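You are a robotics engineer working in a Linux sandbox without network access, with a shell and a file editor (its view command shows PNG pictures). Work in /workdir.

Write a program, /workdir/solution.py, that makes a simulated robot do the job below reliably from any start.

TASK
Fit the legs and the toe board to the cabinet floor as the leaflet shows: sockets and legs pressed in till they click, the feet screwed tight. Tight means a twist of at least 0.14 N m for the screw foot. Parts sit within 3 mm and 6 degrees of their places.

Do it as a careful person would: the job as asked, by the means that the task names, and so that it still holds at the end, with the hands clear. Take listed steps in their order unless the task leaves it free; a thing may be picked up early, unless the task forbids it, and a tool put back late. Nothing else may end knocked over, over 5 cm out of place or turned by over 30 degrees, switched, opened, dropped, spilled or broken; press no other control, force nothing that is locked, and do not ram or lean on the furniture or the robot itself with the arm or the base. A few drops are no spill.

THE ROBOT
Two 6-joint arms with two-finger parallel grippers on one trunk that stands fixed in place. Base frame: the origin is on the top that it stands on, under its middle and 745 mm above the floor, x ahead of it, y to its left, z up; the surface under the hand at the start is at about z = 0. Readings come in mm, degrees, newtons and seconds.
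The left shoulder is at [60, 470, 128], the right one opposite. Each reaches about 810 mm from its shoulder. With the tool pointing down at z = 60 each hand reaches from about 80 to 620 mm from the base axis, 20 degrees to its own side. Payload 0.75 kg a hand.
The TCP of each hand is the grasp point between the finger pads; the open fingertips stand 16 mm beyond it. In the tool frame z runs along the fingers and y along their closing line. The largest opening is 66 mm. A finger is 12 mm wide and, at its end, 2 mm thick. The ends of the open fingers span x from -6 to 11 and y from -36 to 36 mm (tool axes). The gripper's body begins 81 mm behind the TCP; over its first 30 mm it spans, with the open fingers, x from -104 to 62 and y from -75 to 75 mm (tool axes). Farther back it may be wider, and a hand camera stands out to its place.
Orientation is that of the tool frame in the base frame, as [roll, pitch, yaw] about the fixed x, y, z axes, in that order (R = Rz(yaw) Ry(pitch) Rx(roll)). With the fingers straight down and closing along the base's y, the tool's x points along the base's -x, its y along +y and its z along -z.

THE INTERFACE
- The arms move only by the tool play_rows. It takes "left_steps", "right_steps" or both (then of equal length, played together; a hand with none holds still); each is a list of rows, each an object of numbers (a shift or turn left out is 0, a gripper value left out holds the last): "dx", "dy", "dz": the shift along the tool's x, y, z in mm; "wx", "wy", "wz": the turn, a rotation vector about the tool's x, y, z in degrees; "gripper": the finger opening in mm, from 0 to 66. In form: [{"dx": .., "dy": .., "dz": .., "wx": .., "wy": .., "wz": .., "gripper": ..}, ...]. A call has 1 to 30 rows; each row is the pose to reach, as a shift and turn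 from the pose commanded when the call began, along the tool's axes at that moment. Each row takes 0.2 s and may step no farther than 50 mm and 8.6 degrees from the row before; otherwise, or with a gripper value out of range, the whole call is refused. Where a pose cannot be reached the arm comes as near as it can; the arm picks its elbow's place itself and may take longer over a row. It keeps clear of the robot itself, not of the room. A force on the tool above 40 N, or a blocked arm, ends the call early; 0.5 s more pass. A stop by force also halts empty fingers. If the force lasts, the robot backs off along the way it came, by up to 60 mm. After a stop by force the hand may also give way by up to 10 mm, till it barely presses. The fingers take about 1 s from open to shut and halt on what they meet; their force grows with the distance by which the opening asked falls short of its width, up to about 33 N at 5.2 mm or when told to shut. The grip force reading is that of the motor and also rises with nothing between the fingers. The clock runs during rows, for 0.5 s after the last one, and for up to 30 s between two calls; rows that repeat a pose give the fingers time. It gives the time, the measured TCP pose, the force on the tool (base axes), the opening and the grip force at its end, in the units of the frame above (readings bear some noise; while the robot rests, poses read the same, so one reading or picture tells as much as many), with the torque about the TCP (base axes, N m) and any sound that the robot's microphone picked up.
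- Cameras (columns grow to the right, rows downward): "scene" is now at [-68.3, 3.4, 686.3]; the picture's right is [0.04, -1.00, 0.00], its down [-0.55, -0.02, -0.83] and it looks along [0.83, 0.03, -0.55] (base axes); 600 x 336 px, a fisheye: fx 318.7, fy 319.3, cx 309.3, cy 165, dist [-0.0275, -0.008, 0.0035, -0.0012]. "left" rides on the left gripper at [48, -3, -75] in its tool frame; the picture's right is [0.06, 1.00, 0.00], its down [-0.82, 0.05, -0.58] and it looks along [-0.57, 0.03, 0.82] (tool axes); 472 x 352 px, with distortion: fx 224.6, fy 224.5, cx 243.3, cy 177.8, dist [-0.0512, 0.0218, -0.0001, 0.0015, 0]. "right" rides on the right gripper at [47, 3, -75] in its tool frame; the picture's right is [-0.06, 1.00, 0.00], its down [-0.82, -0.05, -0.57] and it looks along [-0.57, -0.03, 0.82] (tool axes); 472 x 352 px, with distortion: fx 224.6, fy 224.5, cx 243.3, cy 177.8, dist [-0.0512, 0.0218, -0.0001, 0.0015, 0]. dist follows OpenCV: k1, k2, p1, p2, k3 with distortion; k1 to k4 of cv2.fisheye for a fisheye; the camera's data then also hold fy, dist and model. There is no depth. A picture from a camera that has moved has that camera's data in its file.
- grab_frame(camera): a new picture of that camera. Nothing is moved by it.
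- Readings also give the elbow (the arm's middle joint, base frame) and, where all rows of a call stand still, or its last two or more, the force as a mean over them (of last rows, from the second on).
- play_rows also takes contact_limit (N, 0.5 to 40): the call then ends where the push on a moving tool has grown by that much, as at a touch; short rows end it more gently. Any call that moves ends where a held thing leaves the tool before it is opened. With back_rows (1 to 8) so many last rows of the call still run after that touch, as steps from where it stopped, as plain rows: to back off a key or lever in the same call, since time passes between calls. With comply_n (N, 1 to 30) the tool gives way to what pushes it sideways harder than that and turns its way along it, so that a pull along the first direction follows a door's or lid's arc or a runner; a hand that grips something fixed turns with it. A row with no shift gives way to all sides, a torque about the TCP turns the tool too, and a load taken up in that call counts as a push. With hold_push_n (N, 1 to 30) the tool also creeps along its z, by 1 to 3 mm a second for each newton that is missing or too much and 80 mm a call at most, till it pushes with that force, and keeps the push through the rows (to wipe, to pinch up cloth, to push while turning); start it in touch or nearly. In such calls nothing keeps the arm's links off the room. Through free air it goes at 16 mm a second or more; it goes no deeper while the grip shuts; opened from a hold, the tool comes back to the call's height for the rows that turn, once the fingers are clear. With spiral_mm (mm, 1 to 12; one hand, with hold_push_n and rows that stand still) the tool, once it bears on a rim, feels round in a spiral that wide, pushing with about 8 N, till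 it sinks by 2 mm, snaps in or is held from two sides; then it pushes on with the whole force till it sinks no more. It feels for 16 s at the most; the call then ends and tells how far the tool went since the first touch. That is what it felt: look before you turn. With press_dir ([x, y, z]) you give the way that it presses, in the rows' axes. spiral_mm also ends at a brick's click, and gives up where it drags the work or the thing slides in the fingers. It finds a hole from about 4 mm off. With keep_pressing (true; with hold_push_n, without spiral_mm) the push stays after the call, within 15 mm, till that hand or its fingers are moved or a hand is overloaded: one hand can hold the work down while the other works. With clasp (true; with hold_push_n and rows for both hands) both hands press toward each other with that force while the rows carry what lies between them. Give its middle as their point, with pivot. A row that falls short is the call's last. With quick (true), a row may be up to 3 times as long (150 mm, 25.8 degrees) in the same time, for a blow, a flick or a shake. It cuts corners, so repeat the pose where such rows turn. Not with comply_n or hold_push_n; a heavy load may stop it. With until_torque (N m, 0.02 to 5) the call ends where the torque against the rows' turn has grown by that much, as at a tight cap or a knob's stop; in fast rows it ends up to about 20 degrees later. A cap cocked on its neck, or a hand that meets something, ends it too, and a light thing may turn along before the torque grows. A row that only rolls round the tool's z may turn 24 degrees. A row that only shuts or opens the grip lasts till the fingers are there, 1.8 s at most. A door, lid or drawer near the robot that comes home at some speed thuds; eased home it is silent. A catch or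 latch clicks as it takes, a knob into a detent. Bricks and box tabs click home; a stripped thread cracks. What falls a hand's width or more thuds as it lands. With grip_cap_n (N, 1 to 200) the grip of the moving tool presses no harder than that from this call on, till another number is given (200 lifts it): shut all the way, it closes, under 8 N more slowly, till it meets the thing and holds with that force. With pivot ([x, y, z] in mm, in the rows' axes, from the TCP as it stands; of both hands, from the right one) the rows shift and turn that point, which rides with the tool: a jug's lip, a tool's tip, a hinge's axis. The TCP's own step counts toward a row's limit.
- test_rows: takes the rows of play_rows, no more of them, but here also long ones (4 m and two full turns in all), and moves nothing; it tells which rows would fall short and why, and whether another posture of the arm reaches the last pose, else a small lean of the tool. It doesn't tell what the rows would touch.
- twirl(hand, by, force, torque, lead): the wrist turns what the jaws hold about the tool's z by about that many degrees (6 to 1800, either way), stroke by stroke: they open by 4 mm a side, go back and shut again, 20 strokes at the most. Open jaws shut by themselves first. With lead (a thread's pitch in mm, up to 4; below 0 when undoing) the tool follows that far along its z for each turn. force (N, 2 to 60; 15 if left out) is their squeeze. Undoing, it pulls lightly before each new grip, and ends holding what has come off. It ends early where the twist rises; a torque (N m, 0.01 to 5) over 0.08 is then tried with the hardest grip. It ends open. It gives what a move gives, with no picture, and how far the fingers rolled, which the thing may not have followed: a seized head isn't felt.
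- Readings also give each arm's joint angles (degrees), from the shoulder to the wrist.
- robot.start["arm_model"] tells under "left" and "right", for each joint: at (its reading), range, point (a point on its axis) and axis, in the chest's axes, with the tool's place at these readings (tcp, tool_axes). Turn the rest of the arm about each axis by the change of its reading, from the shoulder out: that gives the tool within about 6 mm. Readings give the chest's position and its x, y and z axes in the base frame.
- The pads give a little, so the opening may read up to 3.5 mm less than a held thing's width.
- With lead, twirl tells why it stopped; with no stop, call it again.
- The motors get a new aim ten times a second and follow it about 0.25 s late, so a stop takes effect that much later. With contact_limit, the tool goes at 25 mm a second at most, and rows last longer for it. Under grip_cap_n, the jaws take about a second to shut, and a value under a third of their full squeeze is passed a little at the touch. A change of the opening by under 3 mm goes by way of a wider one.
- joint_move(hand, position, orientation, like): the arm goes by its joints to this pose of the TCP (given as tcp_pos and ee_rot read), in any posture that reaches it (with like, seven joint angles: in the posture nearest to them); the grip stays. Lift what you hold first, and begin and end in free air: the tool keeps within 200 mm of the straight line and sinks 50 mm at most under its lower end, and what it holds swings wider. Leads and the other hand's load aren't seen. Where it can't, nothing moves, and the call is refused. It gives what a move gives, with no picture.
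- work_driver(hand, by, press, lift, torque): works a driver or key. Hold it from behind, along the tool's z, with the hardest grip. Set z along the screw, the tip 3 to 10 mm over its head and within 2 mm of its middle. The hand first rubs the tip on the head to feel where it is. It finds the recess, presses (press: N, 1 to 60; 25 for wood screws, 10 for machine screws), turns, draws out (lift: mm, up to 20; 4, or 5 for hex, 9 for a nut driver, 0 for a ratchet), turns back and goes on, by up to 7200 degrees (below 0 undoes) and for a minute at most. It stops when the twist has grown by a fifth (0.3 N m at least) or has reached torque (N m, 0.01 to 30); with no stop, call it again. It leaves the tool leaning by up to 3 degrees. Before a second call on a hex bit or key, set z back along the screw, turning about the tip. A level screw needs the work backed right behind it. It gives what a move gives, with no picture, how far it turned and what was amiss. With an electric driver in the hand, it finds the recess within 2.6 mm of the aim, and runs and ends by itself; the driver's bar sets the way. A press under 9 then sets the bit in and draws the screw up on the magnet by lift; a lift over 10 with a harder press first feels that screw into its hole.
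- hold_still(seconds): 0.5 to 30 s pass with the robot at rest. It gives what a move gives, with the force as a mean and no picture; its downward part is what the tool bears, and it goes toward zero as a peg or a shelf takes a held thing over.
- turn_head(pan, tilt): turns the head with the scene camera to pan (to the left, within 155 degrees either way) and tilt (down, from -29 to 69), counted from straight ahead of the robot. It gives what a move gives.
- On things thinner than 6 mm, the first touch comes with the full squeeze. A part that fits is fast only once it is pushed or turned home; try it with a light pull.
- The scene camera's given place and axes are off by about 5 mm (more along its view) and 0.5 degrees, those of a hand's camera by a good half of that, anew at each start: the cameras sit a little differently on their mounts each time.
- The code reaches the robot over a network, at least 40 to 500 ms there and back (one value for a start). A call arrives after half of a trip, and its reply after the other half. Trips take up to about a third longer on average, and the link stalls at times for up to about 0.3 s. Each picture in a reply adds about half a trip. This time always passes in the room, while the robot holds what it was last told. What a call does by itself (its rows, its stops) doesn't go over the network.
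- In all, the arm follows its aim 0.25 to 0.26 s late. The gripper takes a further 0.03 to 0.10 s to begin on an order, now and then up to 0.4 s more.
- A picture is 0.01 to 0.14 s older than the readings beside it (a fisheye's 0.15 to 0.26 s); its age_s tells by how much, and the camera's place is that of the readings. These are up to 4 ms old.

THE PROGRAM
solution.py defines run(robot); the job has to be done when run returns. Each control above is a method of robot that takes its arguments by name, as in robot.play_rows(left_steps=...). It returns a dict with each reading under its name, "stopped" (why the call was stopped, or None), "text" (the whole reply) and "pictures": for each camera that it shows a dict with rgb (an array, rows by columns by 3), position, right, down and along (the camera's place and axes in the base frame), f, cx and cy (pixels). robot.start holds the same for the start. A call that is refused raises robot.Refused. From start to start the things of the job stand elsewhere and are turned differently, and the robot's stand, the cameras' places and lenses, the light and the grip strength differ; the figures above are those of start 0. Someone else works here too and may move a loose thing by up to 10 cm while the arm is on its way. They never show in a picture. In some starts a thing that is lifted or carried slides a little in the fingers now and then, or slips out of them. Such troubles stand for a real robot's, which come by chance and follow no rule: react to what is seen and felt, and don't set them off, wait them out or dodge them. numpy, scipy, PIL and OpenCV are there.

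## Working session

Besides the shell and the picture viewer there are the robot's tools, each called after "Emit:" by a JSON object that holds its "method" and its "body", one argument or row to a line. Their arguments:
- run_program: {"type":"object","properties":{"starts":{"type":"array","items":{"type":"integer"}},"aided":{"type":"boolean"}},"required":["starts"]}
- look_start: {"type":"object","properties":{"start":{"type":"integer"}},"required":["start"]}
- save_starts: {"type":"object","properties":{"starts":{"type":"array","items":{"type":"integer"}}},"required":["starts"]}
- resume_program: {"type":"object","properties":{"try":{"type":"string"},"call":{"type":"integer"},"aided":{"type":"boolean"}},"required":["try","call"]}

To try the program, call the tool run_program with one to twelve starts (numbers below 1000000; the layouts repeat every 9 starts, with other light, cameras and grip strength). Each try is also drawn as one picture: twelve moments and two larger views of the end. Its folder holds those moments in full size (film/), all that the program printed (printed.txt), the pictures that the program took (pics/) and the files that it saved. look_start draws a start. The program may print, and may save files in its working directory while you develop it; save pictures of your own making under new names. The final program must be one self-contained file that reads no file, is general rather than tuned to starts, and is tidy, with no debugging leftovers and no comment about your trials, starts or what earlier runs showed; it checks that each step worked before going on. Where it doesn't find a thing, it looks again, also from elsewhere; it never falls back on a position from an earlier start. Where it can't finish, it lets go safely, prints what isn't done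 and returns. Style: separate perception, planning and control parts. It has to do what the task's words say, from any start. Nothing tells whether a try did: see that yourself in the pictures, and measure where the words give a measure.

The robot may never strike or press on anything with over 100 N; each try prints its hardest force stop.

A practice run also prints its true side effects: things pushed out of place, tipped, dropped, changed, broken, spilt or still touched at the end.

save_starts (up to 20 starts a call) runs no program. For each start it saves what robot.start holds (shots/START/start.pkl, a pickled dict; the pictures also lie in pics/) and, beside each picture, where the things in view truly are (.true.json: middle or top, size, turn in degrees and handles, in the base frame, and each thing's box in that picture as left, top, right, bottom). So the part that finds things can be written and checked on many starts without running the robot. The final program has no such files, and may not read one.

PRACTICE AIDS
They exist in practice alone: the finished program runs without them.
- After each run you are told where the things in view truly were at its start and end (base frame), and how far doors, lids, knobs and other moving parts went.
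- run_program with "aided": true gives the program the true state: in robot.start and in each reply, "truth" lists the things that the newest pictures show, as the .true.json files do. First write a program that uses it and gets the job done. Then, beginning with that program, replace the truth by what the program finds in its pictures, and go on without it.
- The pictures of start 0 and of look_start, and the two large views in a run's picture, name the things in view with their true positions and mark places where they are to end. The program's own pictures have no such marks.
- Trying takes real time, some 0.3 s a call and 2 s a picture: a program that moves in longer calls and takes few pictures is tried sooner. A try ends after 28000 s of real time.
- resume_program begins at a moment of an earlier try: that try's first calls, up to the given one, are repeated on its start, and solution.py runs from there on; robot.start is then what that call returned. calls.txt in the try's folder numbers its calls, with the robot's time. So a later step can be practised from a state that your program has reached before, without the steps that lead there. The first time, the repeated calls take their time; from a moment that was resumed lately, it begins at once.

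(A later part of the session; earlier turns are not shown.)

```bash
cd /workdir/runs; for r in 020_*; do echo "== $r"; grep -A1 DROPPED $r/trace.txt | grep -v '^--' | cut -c1-190 | paste - - | sed 's/  */ /g' | cut -c1-260; done; grep -B30 -A14 'passed its limit' 020_start698/trace.txt | cut -c1-200 | grep -v "settle>" | head -60
```

```text
== 020_start621
 167 319 DROPPED leg [512.3 50.7 109. ] []	 168 319 now [([637.0, 280.0, 46.0], 90.0, 0), ([559.0, 280.0, 46.0], 90.0, 0), ([481.0, 280.0, 46.0], 90.0, 0), ([491.0, 88.0, 64.0], 56.0, 0)]
 231 452 DROPPED leg [605.3 174.5 94.4] []	 232 452 now [([474.0, -35.0, 68.0], 60.0, 0), ([559.0, 280.0, 46.0], 90.0, 0), ([579.0, 210.0, 64.0], 96.0, 0), ([605.0, -34.0, 69.0], 65.0, 2)]
 269 524 DROPPED leg [469.8 173.6 83.9] []	 270 524 now [([474.0, -35.0, 68.0], 60.0, 0), ([449.0, 261.0, 28.0], -147.0, 91), ([605.0, 175.0, 68.0], 115.0, 0), ([605.0, -34.0, 69.0], 65.0, 2)]
== 020_start634
 233 398 DROPPED clip [473.6 108.2 158.4] ['thud']	 234 398 now [([465.0, 77.0, 40.0], 113.0, 25), ([439.0, -235.0, 31.0], 90.0, 0)]
== 020_start647
 156 301 DROPPED leg [387.7 124.8 199.7] ['thud']	 157 301 now [([637.0, 280.0, 46.0], 90.0, 0), ([559.0, 280.0, 46.0], 90.0, 0), ([481.0, 280.0, 46.0], 90.0, 0), ([303.0, 292.0, 16.0], -49.0, 90)]
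 196 382 DROPPED leg [475.4 -34.6 82.3] []	 197 382 now [([566.0, -31.0, 46.0], -14.0, 91), ([559.0, 280.0, 46.0], 90.0, 0), ([481.0, 280.0, 46.0], 90.0, 0), ([605.0, -35.0, 68.0], -114.0, 1)]
 270 536 DROPPED leg [474.4 174. 81.4] []	 271 536 now [([475.0, -34.0, 68.0], 165.0, 0), ([606.0, 175.0, 69.0], 78.0, 1), ([461.0, 267.0, 28.0], -9.0, 90), ([605.0, -35.0, 68.0], -114.0, 1)]
== 020_start651
 231 396 DROPPED clip [459.4 45.6 159.2] []	 232 396 now [([331.0, 104.0, 14.0], 144.0, 14), ([439.0, -235.0, 31.0], 90.0, 0)]
 270 482 DROPPED clip [ 481.7 -146.6 167.7] []	 271 482 now [([459.0, 175.0, 49.0], 91.0, 0), ([477.0, -191.0, 22.0], 89.0, 25)]
== 020_start664
 270 473 DROPPED foot [580.4 246.6 146.6] ['thud']	 271 473 now [([474.0, -35.0, 111.0], 20.0, 0), ([559.0, 358.0, 32.0], 90.0, 0), ([612.0, 271.0, 29.0], 70.0, 180), ([605.0, -35.0, 111.0], 30.0, 0)]
== 020_start668
 147 289 DROPPED leg [543.4 17.3 116.1] []	 148 289 now [([637.0, 280.0, 46.0], 90.0, 0), ([559.0, 280.0, 46.0], 90.0, 0), ([481.0, 280.0, 46.0], 90.0, 0), ([514.0, 51.0, 64.0], 25.0, 0)]
 209 418 DROPPED leg [608. 176.2 96.2] []	 210 418 now [([475.0, -36.0, 68.0], 59.0, 0), ([559.0, 280.0, 46.0], 90.0, 0), ([608.0, 321.0, 28.0], 88.0, 90), ([605.0, -36.0, 68.0], -5.0, 0)]
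== 020_start681
 249 512 DROPPED clip [451.1 71.2 97.4] []	 250 512 now [([460.0, 86.0, 40.0], 58.0, 25), ([439.0, -235.0, 31.0], 90.0, 0)]
== 020_start685
 36 71 DROPPED socket [460.2 40.5 68.6] []	 37 71 now [([635.0, -150.0, 33.0], 90.0, 0), ([550.0, -150.0, 33.0], 90.0, 0), ([635.0, -235.0, 33.0], 90.0, 0), ([484.0, 25.0, 49.0], 123.0, 29)]
 83 166 DROPPED socket [504.3 -4. 103.9] []	 84 166 now [([635.0, -150.0, 33.0], 90.0, 0), ([550.0, -150.0, 33.0], 90.0, 0), ([553.0, -37.0, 49.0], 107.0, 29), ([604.0, 176.0, 38.0], 62.0, 1)]
 116 265 DROPPED socket [491.3 -10.7 65.9] []	 117 265 now [([635.0, -150.0, 33.0], 90.0, 0), ([521.0, -60.0, 49.0], 99.0, 0), ([672.0, -14.0, 37.0], -50.0, 102), ([604.0, 176.0, 38.0], 62.0, 1)]
 156 352 DROPPED socket [603.8 -35.2 52.4] []	 157 352 now [([602.0, -36.0, 47.0], 87.0, 11), ([474.0, 175.0, 38.0], 149.0, 0), ([672.0, -14.0, 37.0], -50.0, 102), ([604.0, 176.0, 38.0], 62.0, 1)]
== 020_start698
 226 376 DROPPED foot [494.1 222.6 173.2] ['thud']	 227 376 now [([637.0, 358.0, 32.0], 90.0, 0), ([559.0, 358.0, 32.0], 90.0, 0), ([482.0, 359.0, 32.0], 93.0, 0), ([461.0, 315.0, 40.0], -103.0, 124)]
 336 611 DROPPED foot [532. 35.6 159.6] ['thud']	 337 611 now [([634.0, 73.0, 47.0], 118.0, 180), ([559.0, 358.0, 32.0], 90.0, 0), ([482.0, 359.0, 32.0], 93.0, 0), ([605.0, -35.0, 111.0], -61.0, 0)]
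 389 721 DROPPED foot [604.4 176.8 155. ] []	 390 721 now [([475.0, -35.0, 111.0], 125.0, 0), ([600.0, 306.0, 29.0], -44.0, 180), ([482.0, 359.0, 32.0], 93.0, 0), ([604.0, -35.0, 111.0], -61.0, 0)]
 441 830 DROPPED foot [476.9 174.6 132.6] []	 442 830 now [([475.0, -35.0, 111.0], 125.0, 0), ([605.0, 175.0, 111.0], -27.0, 0), ([475.0, 175.0, 111.0], 38.0, 0), ([604.0, -35.0, 111.0], -61.0, 0)]
== 020_start702
 151 264 DROPPED leg [442.8 179.3 112.3] ['thud']	 152 264 now [([637.0, 280.0, 46.0], 90.0, 0), ([559.0, 280.0, 46.0], 90.0, 0), ([481.0, 280.0, 46.0], 90.0, 0), ([397.0, 286.0, 28.0], -127.0, 90)]
 220 393 DROPPED leg [605.2 174.6 83.8] []	 221 393 now [([474.0, -34.0, 68.0], 60.0, 0), ([559.0, 280.0, 46.0], 90.0, 0), ([604.0, 175.0, 69.0], 87.0, 0), ([604.0, -34.0, 68.0], -18.0, 0)]
 254 449 DROPPED leg [510.5 211.7 78.2] []	 255 449 now [([474.0, -34.0, 68.0], 60.0, 0), ([544.0, 253.0, 46.0], 95.0, 0), ([604.0, 175.0, 68.0], 88.0, 0), ([604.0, -35.0, 68.0], -18.0, 0)]
== 020_start715
 238 394 DROPPED clip [471.4 -5.8 166. ] []	 239 394 now [([469.0, -101.0, 31.0], -171.0, 90), ([439.0, -235.0, 31.0], 90.0, 0)]
 323 618 DROPPED clip [ 481.8 -146.3 168.7] ['thud']	 324 618 now [([459.0, 175.0, 49.0], 90.0, 0), ([477.0, -194.0, 22.0], 80.0, 25)]
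== 020_start728
 271   472  examine [ 329. -121.   30.] 0
 273   477   look> l [-0.7 -0.4  0.2 -0.1 -0.   0. ] sup 0.54/162 
 273   477   find> []
 273   477  examine [ 479.4 -270.7   30. ] 0
 276   487   look> r [ 0.2  0.2 -0.5  0.   0.  -0.1] sup 0.80/245 
 276   487   find> []
 276   487  examine [ 629.4 -270.3   30. ] 0
 278   490   look> r [-0.2 -0.3 -0.4  0.   0.   0. ] sup 0.72/125 
 278   490   find> []
 278   490  examine [ 329.4 -271.    30. ] 0
 280   494   look> r [ 1.4  0.6  0.1  0.  -0.   0. ] sup 0.74/324 
 280   494   find> []
 280   494  examine [ 479.8 -420.7   30. ] 0
 282   498   look> r [-0.2  0.1 -0.  -0.   0.   0. ] sup 0.80/76 
 282   498   find> []
 282   498  examine [ 629.8 -420.3   30. ] 0
 284   501   look> r [-0.4 -0.   0.1 -0.   0.   0. ] sup 0.70/70 
 284   501   find> []
 284   501  examine [ 329.8 -421.    30. ] 0
 286   505   look> r [ 1.  -0.1  0.   0.  -0.  -0.1] sup 0.72/97 
 286   505   find> []
 286   505 take_stock> missing {} last foot [462.1 317.6  35.6] lean [ 7.7 56.8] 0.45
 286   505 fit ==== foot 3
 286   505  take_hold left cost 3.2 foot [462.1 317.6  35.6] lean [ 7.7 56.8] tilt 18 daz -79 pad [0. 0. 8.] op 64
 289   513   look> l [-0.1 -0.7  0.5  0.  -0.1  0.1] sup 0.75/561 foot [462.9 316.5  36.2] lean [ 7.5 56.8] 0.30/89 est-true [ 1.6 -0.9 -3.8] true [461.0, 315.0, 40.0] y-103.0 t124
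 292   517  take_hold> w 45.6 miss [-0.1 -0.6 -0.2]
 293   519  put_in [605. -35. 113.] tilt 72 daz 153
 296   531   look> l [-0.3  0.2 -2.3  0.4  0.1 -0. ] sup 0.61/348 foot [605.4 -36.4 134. ] lean [-0.2 -0.5] 0.09/87 est-true [ 0.4 -7.4  1.6] true [605.0, -29.0, 130.0] y-67.0 t36 | leg [604.7 -34.6  
 296   531     second opinion foot [605.6 -30.5 131.6] lean [  5.1 -32.4] 0.70 est-true [ 0.4 -0.1 -0.4] true [605.0, -29.0, 130.0] y-67.0 t36
 298   540   !! settle Trouble the left arm stopped in row 3 (left hand): the force on the tool passed its limit at 40 N (the readings are from after the stop); the commanded pose is now the measured 
 298   540 free_hand left foot [621.2 -11.4 177. ] lean [-4.   5.6] w 45.6
 299   541  put_down [472.9 280.8  35.6] z-axis [-0.9 -0.5  0. ] tilt 16 daz 60
 300   543   resync> True
 302   549   look> l [-0.1  1.3  0.4  0.1 -0.   0.1] sup 0.65/277 foot [472.6 283.8  47.5] lean [-49.5 -28.8] 0.66/117 est-true [ 1.7  0.1 -0.5] true [473.0, 285.0, 48.0] y-56.0 t90
 304   552   bear> 1.0 miss [-0.3  1.3 -0.1] z 34.4 F [ 1.4 -0.8  5.1] w 45.6 []
 308   557   look> l [ 0.  -0.2 -0.1 -0.   0.   0. ] sup 0.56/336 foot [472.4 284.6  35.6] lean [-49.7 -28.5] 0.63/123 est-true [ 2.4  0.8 -0.4] true [472.0, 285.0, 36.0] y-60.0 t90
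 313   565   find> ['easel [169.3 122.9   0. ] lean [-0. -0.] yaw 3.1 z1.00 sup 0.71']
 313   565  glance> easel [(array([169.3, 122.9,   0. ]), np.float64(0.71))] missing {}
 313   565  find> []
 313   565 take_stock> missing {} last foot [472.4 284.6  35.6] lean [-49.7 -28.5] 0.63
 313   565 fit ==== foot 3
 313   565  take_hold left cost 2.2 foot [472.4 284.6  35.6] lean [-49.7 -28.5] tilt 24 daz -125 pad [0. 0. 8.] op 64
 315   572   look> l [-0.5  1.1  0.3  0.1  0.1 -0. ] sup 0.65/365 foot [469.9 284.2  35.6] lean [-49.5 -28.8] 0.45/104 est-true [-0.1  0.4 -0.4] true [472.0, 285.0, 36.0] y-60.0 t90
```

```bash
cd /workdir; ls; wc -l src/*.py; cat mk.sh; ls runs | tail -20
```

```text
dev
m.png
m2.png
mk.sh
pics
runs
shots
solution.py
src
src_v1
src_v2
src_v3
start0
tools_montage.py
    95 src/a_geom.py
   188 src/b_shapes.py
   228 src/c_view.py
    96 src/d_kit.py
   253 src/e_search.py
   117 src/f_kin.py
   434 src/g_plan.py
   204 src/h_arm.py
   446 src/i_skills.py
   103 src/j_job.py
  2164 total
#!/bin/sh
# usage: mk.sh extra files...
cd /workdir && cat src/*.py dev/harness.py dev/trace.py "$@" > solution.py && python3 -c "import ast;ast.parse(open('/workdir/solution.py').read())"
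019_start553
019_start563
019_start573
019_start583
019_start593
019_start594
019_start604
019_start614
020_start621
020_start634
020_start647
020_start651
020_start664
020_start668
020_start681
020_start685
020_start698
020_start702
020_start715
020_start728
```

```bash
cd /workdir; cat src/i_skills.py src/j_job.py
```

```text
# ======================================================================================
# Control: moving about and looking
# ======================================================================================

EASEL_AREA = ((100, -500), (400, 500))
LOOSENESS = {"socket": spread(0.6, (1, 1, 0)), "leg": spread(0.6, (1.2, 1.2, 0)), "clip": spread(0.8, (1, 1, 2)),
             "foot": spread(0.8, (0.8, 0.8, 0)), "board": spread((0.8, 2, 0.4), (0.1, 0.5, 0.5))}


class Scout:
    """Moves the arms through free air, and keeps the scene up to date with the cameras."""

    def __init__(self, robot):
        self.robot, self.scene, self.parked, self.searches = robot, Scene(), set(), 0
        self.arms = {hand: Arm(robot, hand) for hand in ("right", "left")}
        self.planner = Planner(self.scene, {hand: arm.chain for hand, arm in self.arms.items()},
                               {hand: arm.camera for hand, arm in self.arms.items()})

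    # ----- free moves -----

    def go(self, arm, goal, opening=None, lowest=0.0):
        if not arm.in_step:
            arm.resync()
        load = [] if arm.load is None else [apply(arm.hold, arm.load.shape.skin)]
        width = arm.opening if opening is None else max(opening, arm.opening)
        path = self.planner.route(arm.hand, arm.q, goal, width, self.scene.things(arm.load), load, lowest)
        self.parked.discard(arm.hand)
        last = np.linspace(path[-2] if len(path) > 1 else arm.q, path[-1], 3)[1:]
        arm.follow([*path[:-1], *last], opening, rest=2)

    def park(self, arm, lowest=0.0):
        if arm.hand not in self.parked:
            azimuth = math.radians(15) * np.sign(arm.chain.shoulder[1])
            point = arm.chain.shoulder * [1, 1, 0] + rot_z(azimuth) @ [340, 0, 240]
            self.go(arm, leaning(point, azimuth, math.radians(15)), lowest=lowest)
            self.parked.add(arm.hand)

    def use(self, hand):
        """The arm of that hand, with the other one out of its way."""
        for other in self.arms.values():
            if other.hand != hand:
                self.park(other)
        return self.arms[hand]

    # ----- looking with the head -----

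    def head_view(self, pan, tilt):
        self.robot.turn_head(pan=float(pan), tilt=float(np.clip(tilt, -29, 69)))
        self.robot.hold_still(seconds=0.5)
        view = View(self.robot.grab_frame(camera="scene")["pictures"]["scene"])
        for arm in self.arms.values():
            middles, radii = arm_balls(arm.chain, arm.q, arm.opening)
            view.hide(np.vstack([middles, arm.chain.shoulder - 60 * UP]), np.r_[radii + 20, 120])
        return view

    def glance(self, pan=0.0, tilt=0.0):
        """Finds the easel in a head picture and drops the loose parts that are gone. Gives a finder for the picture."""
        scene = self.scene
        toward = scene.frame[:3, 3] - self.robot.start["pictures"]["scene"]["position"]
        view = self.head_view(math.degrees(math.atan2(toward[1], toward[0])) + pan,
                              math.degrees(math.atan2(-toward[2], np.hypot(*toward[:2]))) + 7 + tilt)
        Fit(view, scene.things(), np.diag(spread(10, 0.8) ** 2), wanted=scene.landmarks()).solve(2000)
        finder = Finder(view, scene.jig, list(scene.fitted.values()))
        scene.easels = finder.find({"easel": 1}, EASEL_AREA, [(easel.kind, easel.T) for easel in scene.easels]) or scene.easels
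        scene.parts = list(scene.fitted.values()) + finder.confirmed(scene.loose())
        return finder

    def survey(self):
        """Finds the jig, the leaflet's easel and the parts that stand as supplied."""
        scene = self.scene
        for arm in self.arms.values():
            self.park(arm, lowest=310)
        views = (self.head_view(pan, tilt) for tilt in (55, 40) for pan in (0, 30, -30))
        frame = next((T for T in map(find_panel, views) if T is not None), None)
        if frame is None:
            raise Trouble("the panel is not to be seen")
        scene.jig = jig_at(frame)
        for pan, tilt in ((0, 0), (12, 6), (-12, -6)):
            if scene.missing() or not any(easel.support > 0.6 for easel in scene.easels):
                finder = self.glance(pan, tilt)
                scene.parts += finder.find(scene.missing(), scene.work_area())

    def take_stock(self):
        """Checks the loose things from the head, and searches with the hands for those that are missing."""
        scene = self.scene
        for arm in self.arms.values():
            self.park(arm, lowest=170)
        finder = self.glance()
        spare = {kind: count + 1 for kind, count in scene.missing().items()}
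        hints = finder.find(spare, scene.work_area(), scene.vacancies())
        scene.parts += [hint for hint in hints if hint.kind == "board" and hint.support > 0.6][:1]
        places = [hint.middle for hint in hints if hint not in scene.parts] + scene.hiding_places()
        queue, doubtful = [(place, self.searches) for place in places], []
        while queue and scene.missing():
            place, side = queue.pop(0)
            for part in self.examine(place, side):
                if part.support > SURE:
                    scene.admit(part)
                elif part.support > SEEN:
                    doubtful.append(part)
                    if side == self.searches:
                        queue.insert(0, (part.middle, side + 1))
        for part in sorted(doubtful, key=lambda part: -part.support):
            scene.admit(part)
        self.searches += 1

    # ----- looking with a hand -----

    def calibrate(self, hand):
        """Shows the hand camera the jig from several sides, to learn where the fingers truly are."""
        arm, side = self.use(hand), np.sign(self.arms[hand].chain.shoulder[1])
        tour = [((-100, 230, 170), -15, 0), ((-80, 140, 140), 45, 8), ((10, 150, 130), -30, 32), ((-40, 50, 110), 10, 42),
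                ((-60, 260, 150), 20, 15), ((40, 230, 140), 0, 30), ((-90, 180, 150), -40, 5)]
        views = []
        for point, azimuth, tilt in tour:
            point = apply(self.scene.frame, np.multiply(point, [1, side, 1]))
            azimuth = math.atan2(*(point - arm.chain.shoulder)[1::-1]) + side * math.radians(azimuth)
            goal = leaning(point, azimuth, math.radians(tilt))
            if len(views) < 4 and np.isfinite(effort(arm.chain, goal[None], OPEN, self.scene.things())[0]):
                self.go(arm, goal, OPEN, lowest=0 if views else 220)
                fit = arm.look(self.scene, draws=4000)
                if fit.support() > 0.4:
                    views.append((fit.view, arm.opening))
                    arm.set_mount(fit_mount(views, arm.read_mount))
        if len(views) < 3:
            raise Trouble(f"the {hand} hand's camera does not recognise the jig")

    def examine(self, place, side):
        """Looks closely round a place, from the side with that number. Gives what looks like a missing part."""
        scene = self.scene
        ring = place + np.array([rot_z(angle) @ (40 * AHEAD + 10 * UP) for angle in np.arange(0, 6.2, 0.5)])
        views = self.planner.viewpoints(ring, idle=self.parked)[:3]
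        if not views:
            return []
        hand, tool = views[side % len(views)]
        self.go(self.use(hand), tool, OPEN, lowest=130)
        finder = Finder(self.arms[hand].look(scene).view, scene.jig, scene.easels + scene.parts)
        found = finder.find(scene.missing(), (place[:2] - 100, place[:2] + 100), scene.vacancies())
        for part in found:
            unsettle(finder.view, finder.things, part)
            part.doubt = spread(2.5, 3)
        return found

    def spot(self, arm, part, doubt=None, starts=()):
        """Refits a part that the fingers do not hold, if need be from other starts. Tells whether it was seen."""
        before, part.doubt = part.T, part.doubt if doubt is None else doubt
        second_opinion(arm.look(self.scene, [part], 1500), part, (2.5 * part.doubt, [before, *starts]))
        if part.support > SEEN:
            part.doubt = np.minimum(part.doubt, spread(1.5, 2))
        else:
            part.T = before
        return part.support > SEEN

    def expect(self, arm, part, doubt=None):
        """Refits a part. One that is loose and is not seen is given up for lost."""
        if not self.spot(arm, part, doubt) and part in self.scene.loose():
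            self.scene.forget(part)
            raise Trouble(f"the {part.kind} is not to be seen at {part.p.round()}")

    def inspect(self, arm, hosts=()):
        """Refits the part in the fingers, together with those it is to go into. Tells whether it was seen."""
        part = arm.load
        part.T, part.doubt = arm.T @ arm.hold, spread(1.5, 2.5)
        for host in hosts:
            host.doubt = LOOSENESS[host.kind]
        fit = arm.look(self.scene, [part, *hosts])
        sunk = [shifted(arm.T @ arm.hold, -depth * UP) for depth in range(4, HANDLING[part.kind].slide + 1, 4)]
        swung = [arm.T @ turned(arm.hold, rot(angle * LEFT), PAD) for angle in np.arange(-0.6, 0.7, 0.2)]
        second_opinion(fit, part, (spread(2, 2.5), sunk), (spread(4, 5), swung + sunk[1::2]))
        if part.support > SEEN:
            arm.hold = inverse(arm.T) @ part.T
        return part.support > SEEN

    def regard(self, part):
        """Goes where a hand camera has a good view of a fitted part, and refits it."""
        before, sightings = part.T, []
        dragged = [before @ pose(R=rot_z(-turn)) for turn in np.arange(0.25, 6.1, 0.25) if part.kind == "clip"]
        for hand, tool in self.planner.viewpoints(part.skin, part, self.parked)[:3]:
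            self.go(self.use(hand), tool, OPEN)
            part.T = before
            self.spot(self.arms[hand], part, LOOSENESS[part.kind] * 2, dragged)
            sightings.append((part.support - 0.1 * abs(turn_to(part, before)), part.T))
            if sightings[-1][0] > 0.5:
                break
        support, part.T = max(sightings, key=lambda sighting: sighting[0], default=(0, before))
        if support <= SEEN:
            part.T = before
            raise Trouble(f"the {part.kind} is not to be seen in its place")


# ======================================================================================
# Control: carrying, putting in and screwing
# ======================================================================================

CLICKING, CLICKS = ("socket", "leg"), ("snap", "click")
FOOT_WIDTH = 46.0
SPINNING, TIGHTENING = 4.0, 22.0   # N down on a foot; with the harder push its leg turns along only at about 0.25 N m
SHORT_STROKE = math.radians(60)    # under the harder push, along which the pads creep
OVERTURN = np.radians([135, 255])  # the least and the most by which a foot is turned beyond its thread's expected end
FELT = 0.06                        # N m; the joints' friction hides the rest of a tight foot's twist


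class Worker(Scout):
    """The skills of the hands. Each checks its outcome and raises Trouble if that is wrong."""

    # ----- taking and letting go -----

    def take_hold(self, move):
        """Goes over a part, finds it and grips it. Gives the arm."""
        arm, part, handling = self.use(move.hand), move.part, HANDLING[move.part.kind]
        for _ in range(3):
            expected = part.p.copy()
            self.go(arm, shifted(part.T @ move.grasp.T, handling.rise * UP), move.grasp.opening)
            self.expect(arm, part)
            if np.linalg.norm(part.p - expected) < 7:
                break
        goal = part.T @ move.grasp.T
        arm.glide(shifted(goal, 2 * UP))
        arm.settle(goal, 1.3, 1.8)
        hold = inverse(arm.T) @ part.T
        arm.shut()
        if arm.opening < EMPTY:
            raise Trouble(f"the fingers missed the {part.kind}")
        hold[1, 3] -= apply(hold @ move.grasp.T, PAD)[1]
        arm.load, arm.hold, arm.sounds = part, hold, []
        return arm

    def pick(self, move):
        arm = self.take_hold(move)
        arm.glide(shifted(arm.T, HANDLING[move.part.kind].rise * UP), 8, rest=0)
        return arm

    def release(self, arm):
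        rise = HANDLING[arm.load.kind].rise
        arm.relax()
        T = arm.T
        arm.open()
        arm.glide(shifted(T, rise * UP), rest=2)

    def put_down(self, arm, target):
        """Sets the held part on a flat top."""
        part = arm.load
        self.go(arm, shifted(target, HANDLING[part.kind].slide * UP) @ inverse(arm.hold))
        self.inspect(arm)
        goal = target @ inverse(arm.hold)
        arm.glide(shifted(goal, 4 * UP), 5)
        arm.bear(shifted(goal, -1.0 * UP), 1.0, 4)
        if part.p[2] > target[2, 3] + 1.5:
            arm.bear(shifted(goal, -2.0 * UP), 3.0)
        rest = shifted(target, (part.p - target[:3, 3]) * [1, 1, 0])
        self.release(arm)
        part.T = settled(part.kind, rest)
        self.expect(arm, part, resting_doubt(part.kind, part.T, 3))

    def free_hand(self, arm):
        """Sets down what a hand still holds, and draws the hand up, open."""
        part = arm.load
        if part is not None and arm.opening < EMPTY:
            self.scene.forget(part)
        elif part in self.scene.free() and not arm.heard(*CLICKS):
            with contextlib.suppress(Trouble):
                arm.glide(shifted(arm.T, 15 * UP))
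            with contextlib.suppress(Trouble):
                self.put_down(arm, self.planner.resting_place(arm.hand, part, Grasp(inverse(arm.hold), arm.spread)))
            if arm.load is not None:
                depth = next((d for d in range(0, 400, 2) if clearance(part.skin - d * UP, 0, self.scene.things(part)) < 2), 0)
                with contextlib.suppress(Trouble):
                    arm.glide(shifted(arm.T, -depth * UP), 6)
                self.scene.forget(part)
        if arm.opening < arm.spread - 3:
            arm.load = None
            arm.relax()
            arm.open()
        with contextlib.suppress(Trouble):
            arm.glide(shifted(arm.T, 35 * UP))

    def free_hands(self):
        for arm in self.arms.values():
            if arm.hand not in self.parked:
                self.free_hand(arm)

    # ----- putting in -----

    def hover(self, arm, T, hosts):
        self.go(arm, T @ inverse(arm.hold))
        if not self.inspect(arm, hosts):
            raise Trouble(f"the {arm.load.kind} is not to be seen in the fingers")

    def feel_in(self, arm, target, hosts):
        """Brings the held part over its seat and lowers it, a little to each side in turn, till it enters."""
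        part, handling = arm.load, HANDLING[arm.load.kind]
        toward = rot_z(math.atan2(*(target[:3, 3] - arm.chain.shoulder)[1::-1]))
        for attempt, offset in enumerate([(0, 0)] * 3 + [(1.5, 0), (-1.5, 0), (0, 1.5), (0, -1.5), (2.8, 0), (-2.8, 0)]):
            if attempt in (0, 2, 5):
                self.hover(arm, shifted(target, (handling.entry + handling.slide) * UP), hosts)
            goal = shifted(lined_up(target, hosts), toward @ [*offset, 0]) @ inverse(arm.hold)
            ready = shifted(goal, (handling.entry + 3) * UP)
            arm.glide(ready, 5)
            arm.settle(ready, 0.9, 2.0, apply(arm.hold, handling.tip * UP))
            arm.bear(shifted(goal, (handling.entry - 6) * UP), 2, 4)
            if part.p[2] - target[2, 3] < handling.entry - 1.8 or arm.heard(*CLICKS):
                return
            arm.glide(shifted(ready, 6 * UP), 5, rest=0)
        raise Trouble(f"the {part.kind} does not go in")

    def slide_in(self, arm, target, hosts):
        """Sets the board on the channels' low outer walls and slides it to the high inner ones, where it drops in."""
        part, entry, slide = arm.load, HANDLING["board"].entry, HANDLING["board"].slide

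        def at(across, height):
            return shifted(lined_up(target, hosts), self.scene.frame[:3, :3] @ [across, 0, entry + height]) @ inverse(arm.hold)

        for inward in (4, 5.5, 3, 7):
            self.hover(arm, at(-4, slide) @ arm.hold, hosts)
            arm.glide(at(-4, 6), 5)
            arm.settle(at(-4, 6), 1.5, 3.0, arm.hold[:3, 3])
            arm.bear(at(-4, -1), 1)
            corners = [at(-4, -3), at(inward, -4), at(inward - 1, -11), at(0, -16)]
            arm.follow([q for a, b in zip(corners, corners[1:]) for q in arm.line(a, b, 2)], force=np.zeros(3))
            if part.p[2] - target[2, 3] < entry - 5:
                return
            arm.glide(at(-2, slide), 5)
        raise Trouble("the board does not go in")

    def steer(self, arm, target):
        """Turns and shifts a held part that has entered its seat till it is right over the target."""
        start = arm.T @ arm.hold
        twist = gap(target, start) * [1, 1, 0, 1, 1, 1]
        count = 2 + int(np.linalg.norm(twist[3:]) / 0.08)
        poses = [nudged(start, twist * (i + 1) / count) @ inverse(arm.hold) for i in range(count)]
        arm.follow(arm.postures(poses), force=np.zeros(3))

    def press(self, arm, goal):
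        """Presses the held part down, harder and harder till it clicks. Tells whether it did."""
        trim = np.zeros(3)
        for push in (3, 8, 14, 20, 26, 31, 34):
            clicked = arm.heard(*CLICKS)
            arm.bear(shifted(goal, trim), push)
            trim -= (apply(arm.T, PAD) - apply(goal, PAD)) * [0.8, 0.8, 0]
            if clicked:
                break
        return arm.heard(*CLICKS)

    def lower(self, arm, goal):
        """Slides the held part down to the goal."""
        trim, depth = np.zeros(3), max((arm.T - goal)[2, 3], 0)
        for height in np.linspace(depth, 0, 2 + int(depth / 14))[1:]:
            arm.bear(shifted(goal, trim + height * UP), 1.0)
            trim -= (apply(arm.T, PAD) - apply(goal, PAD)) * [0.5, 0.5, 0]
        for push in (3, 6, 12):
            if (arm.T - goal)[2, 3] > 2.5:
                arm.bear(shifted(goal, trim), push)

    def bring_home(self, arm, target, hole):
        """Pushes a held part that has entered its seat to the target, lets go and looks at it."""
        part, scene, goal = arm.load, self.scene, target @ inverse(arm.hold)
        if part.kind not in CLICKING:
            self.lower(arm, goal)
        elif self.press(arm, goal):
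            scene.fitted[part.kind, hole], arm.hold = part, inverse(arm.T) @ target
        self.release(arm)
        part.T = pose((*target[:2, 3], max(target[2, 3], part.p[2] - 2)), target[:3, :3])
        self.expect(arm, part, spread(1.5, (1.5, 1.5, 0 if part.kind in ROUND else 4)))
        if part in scene.loose() and part.p[2] - target[2, 3] > (1.8 if part.kind in CLICKING else 3):
            raise Trouble(f"the {part.kind} stands too high")
        scene.fitted[part.kind, hole] = part

    def put_in(self, arm, target, hole):
        kind = arm.load.kind
        hosts = self.scene.hosts(kind, hole)
        if kind == "board":
            self.slide_in(arm, target, hosts)
            target = lined_up(target, hosts)
        else:
            self.feel_in(arm, target, hosts)
        self.bring_home(arm, target, hole)

    def reseat(self, part, seat, hole):
        """Grips a part that has entered its seat, and brings it home."""
        move = self.planner.nudge(part, seat)
        arm = self.take_hold(move)
        self.steer(arm, move.target)
        self.bring_home(arm, move.target, hole)

    # ----- screwing -----

    def sweep(self, arm, centre, tilt, start, end, sink=0.0, force=None):
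        """Swings the tool round an upright axis through the centre, so slowly that the heavy joints keep up."""
        shares = np.linspace(0, 1, 100)
        path = arm.postures([leaning(centre - sink * share * UP, start + (end - start) * share, tilt) for share in shares])
        pace = np.abs(np.diff(path[:, :3], axis=0)).max(1) / math.radians(4.0 if force is None else 2.0)
        rows = np.cumsum(np.r_[0, np.maximum(pace, abs(end - start) * shares[1] / math.radians(7.8))])
        count = math.ceil(rows[-1] + 1e-6)
        arm.follow(path[np.searchsorted(rows, np.r_[1:count, count - 0.3, count] * rows[-1] / count - 1e-9)], force=force)

    def stroke(self, arm, centre, tilt, start, end, push):
        """Grips the foot at the centre, turns it and opens again. Gives the twist at the end of the turn."""
        arm.settle(leaning(centre, start, tilt), 2.0, 2.5, tries=3)
        arm.shut()
        if abs(arm.opening - FOOT_WIDTH) > 5:
            raise Trouble(f"the fingers shut to {arm.opening:.0f} mm on the foot")
        if push == TIGHTENING:
            arm.bear(leaning(centre, start, tilt), push)
        self.sweep(arm, centre, tilt, start, end, PITCH * (start - end) / (2 * math.pi), -push * UP)
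        twist = arm.twist()
        arm.relax()
        arm.open()
        return twist

    def screw(self, foot, seat):
        """Spins a foot down in long strokes, then tightens it in short ones till its twist is felt twice running."""
        hand, tilt, start, end = self.planner.strokes(foot, seat)
        arm, handling = self.use(hand), HANDLING["foot"]
        down = shifted(seat, (TIGHT_SEAT - handling.seat) * UP)
        heights = [shifted(down, turns * PITCH * UP) for turns in range(4)]

        def centre():
            return apply(down, (PITCH * max(left, 0) / (2 * math.pi) + handling.pinch) * UP)

        self.go(arm, leaning(apply(seat, (handling.pinch + 22) * UP), end + 0.35, tilt), handling.opening)
        if not self.spot(arm, foot, spread(2, (1.5, 1.5, 0)), heights):
            self.scene.forget(foot)
            raise Trouble("the foot is not to be seen on its leg")
        turns = max(foot.p[2] - down[2, 3], 0) / PITCH
        left, last_bit = (2 * math.pi * TURNS, 0.7) if turns > TURNS - 0.5 else (2 * math.pi * turns, 2.0)
        arm.glide(leaning(centre(), end + 0.35, tilt), 6)
        self.sweep(arm, centre(), tilt, end + 0.35, end)
        slack, felt = [arm.twist()], []
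        while left > -OVERTURN[int(felt[-2:] != [True, True])]:
            spinning = left > last_bit + 0.2
            span = min(start - end, left - last_bit if spinning else SHORT_STROKE)
            self.sweep(arm, centre(), tilt, end, end + span)
            twist = self.stroke(arm, centre(), tilt, end + span, end, SPINNING if spinning else TIGHTENING)
            if spinning:
                slack.append(twist)
            else:
                felt.append(bool(twist > np.median(slack) + FELT))
            left -= span
        arm.glide(shifted(arm.T, 25 * UP), rest=2)
        foot.T = down
        if not self.spot(arm, foot, spread(2, (1.5, 1.5, 0)), heights) or foot.p[2] > down[2, 3] + 1.8:
            raise Trouble("the foot is not seen to be down on its leg")
        if not any(felt[-3:]):
            raise Trouble("the foot is not felt to be tight")


# ======================================================================================
# The job, in the leaflet's order
# ======================================================================================

STEPS = ([("fit", kind, hole) for kind in ("socket", "leg", "clip") for hole in PLACES[kind]]
         + [("tighten", "foot", hole) for hole in PLACES["foot"]] + [("fit", "board", 0)]
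         + [("align", kind, hole) for kind in ("foot", "board") for hole in PLACES[kind]])
CORNERS = ("near left", "near right", "far left", "far right")
ATTEMPTS = 5
ALLOWED = (3.0, 6.0)  # mm and degrees that a part may be off its place
# How far off a part is left without a nudge: mm across the panel, along it and up, and degrees.
WANTED = {"clip": (2.2, 2.2, 2.2, 2.2), "foot": (1.6, 1.6, 2.2, 6.0), "board": (2.8, 1.4, 2.0, 6.0)}


class Job:
    def __init__(self, robot):
        self.worker = Worker(robot)
        self.scene, self.planner = self.worker.scene, self.worker.planner
        self.troubled = False

    def prepare(self):
        self.worker.survey()
        for hand in ("left", "right"):
            self.worker.calibrate(hand)
        if self.scene.missing():
            self.worker.take_stock()

    def fit(self, kind, hole):
        worker, scene = self.worker, self.scene
        seat = scene.seat(kind, hole)
        for _ in range(7):
            if (kind, hole) in scene.fitted:
                return
            entered = [part for part in scene.loose() if part.kind == kind and half_in(part, seat)]
            if entered:
                worker.reseat(entered[0], seat, hole)
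            else:
                for near in NEAR_HOLES if kind == "board" else ():
                    self.align("clip", near)
                move = self.planner.next_move(kind, seat)
                arm = worker.pick(move)
                if move.last:
                    worker.put_in(arm, move.target, hole)
                else:
                    worker.put_down(arm, move.target)
        raise Trouble(f"the {kind} does not get to its place")

    def tighten(self, kind, hole):
        self.fit(kind, hole)
        self.worker.screw(self.scene.fitted[kind, hole], self.scene.seat(kind, hole))

    def align(self, kind, hole):
        """Looks at a fitted part and shifts it till it sits well."""
        part, seat = self.scene.fitted[kind, hole], self.scene.seat(kind, hole)
        for tries_left in (3, 2, 1, 0):
            self.worker.regard(part)
            off = misplacement(part, seat)
            if (off < WANTED[kind]).all():
                return
            if tries_left:
                self.worker.reseat(part, seat, hole)
        if np.linalg.norm(off[:3]) > ALLOWED[0] or off[3] > ALLOWED[1]:
            raise Trouble(f"the {kind} is {np.linalg.norm(off[:3]):.1f} mm and {off[3]:.1f} degrees off its place")

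    def attempt(self, step, *arguments):
        """Does a step; after a trouble it frees the hands, takes stock and tries again. Tells whether it is done."""
        for _ in range(ATTEMPTS):
            try:
                if self.troubled:
                    self.worker.free_hands()
                    if arguments:
                        self.worker.take_stock()
                    self.troubled = False
                step(*arguments)
                return True
            except (Trouble, np.linalg.LinAlgError) as trouble:
                print(f"trouble: {trouble}")
                self.troubled = True
        return False

    def stand_clear(self):
        for arm in self.worker.arms.values():
            self.worker.park(arm)

    def run(self, steps=STEPS):
        undone = list(steps)
        if self.attempt(self.prepare):
            for verb, kind, hole in steps:
                if self.attempt(getattr(self, verb), kind, hole):
                    undone.remove((verb, kind, hole))
                elif (kind, hole) not in self.scene.fitted:
                    break
        self.attempt(self.stand_clear)
        for verb, kind, hole in undone:
            print(f"not done: {verb} the {kind}" + (f" at the {CORNERS[hole]}" if kind != "board" else ""))
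        if not undone:
            print("done: sockets, legs, clips, feet and toe board are fitted")


def run(robot):
    Job(robot).run()
```

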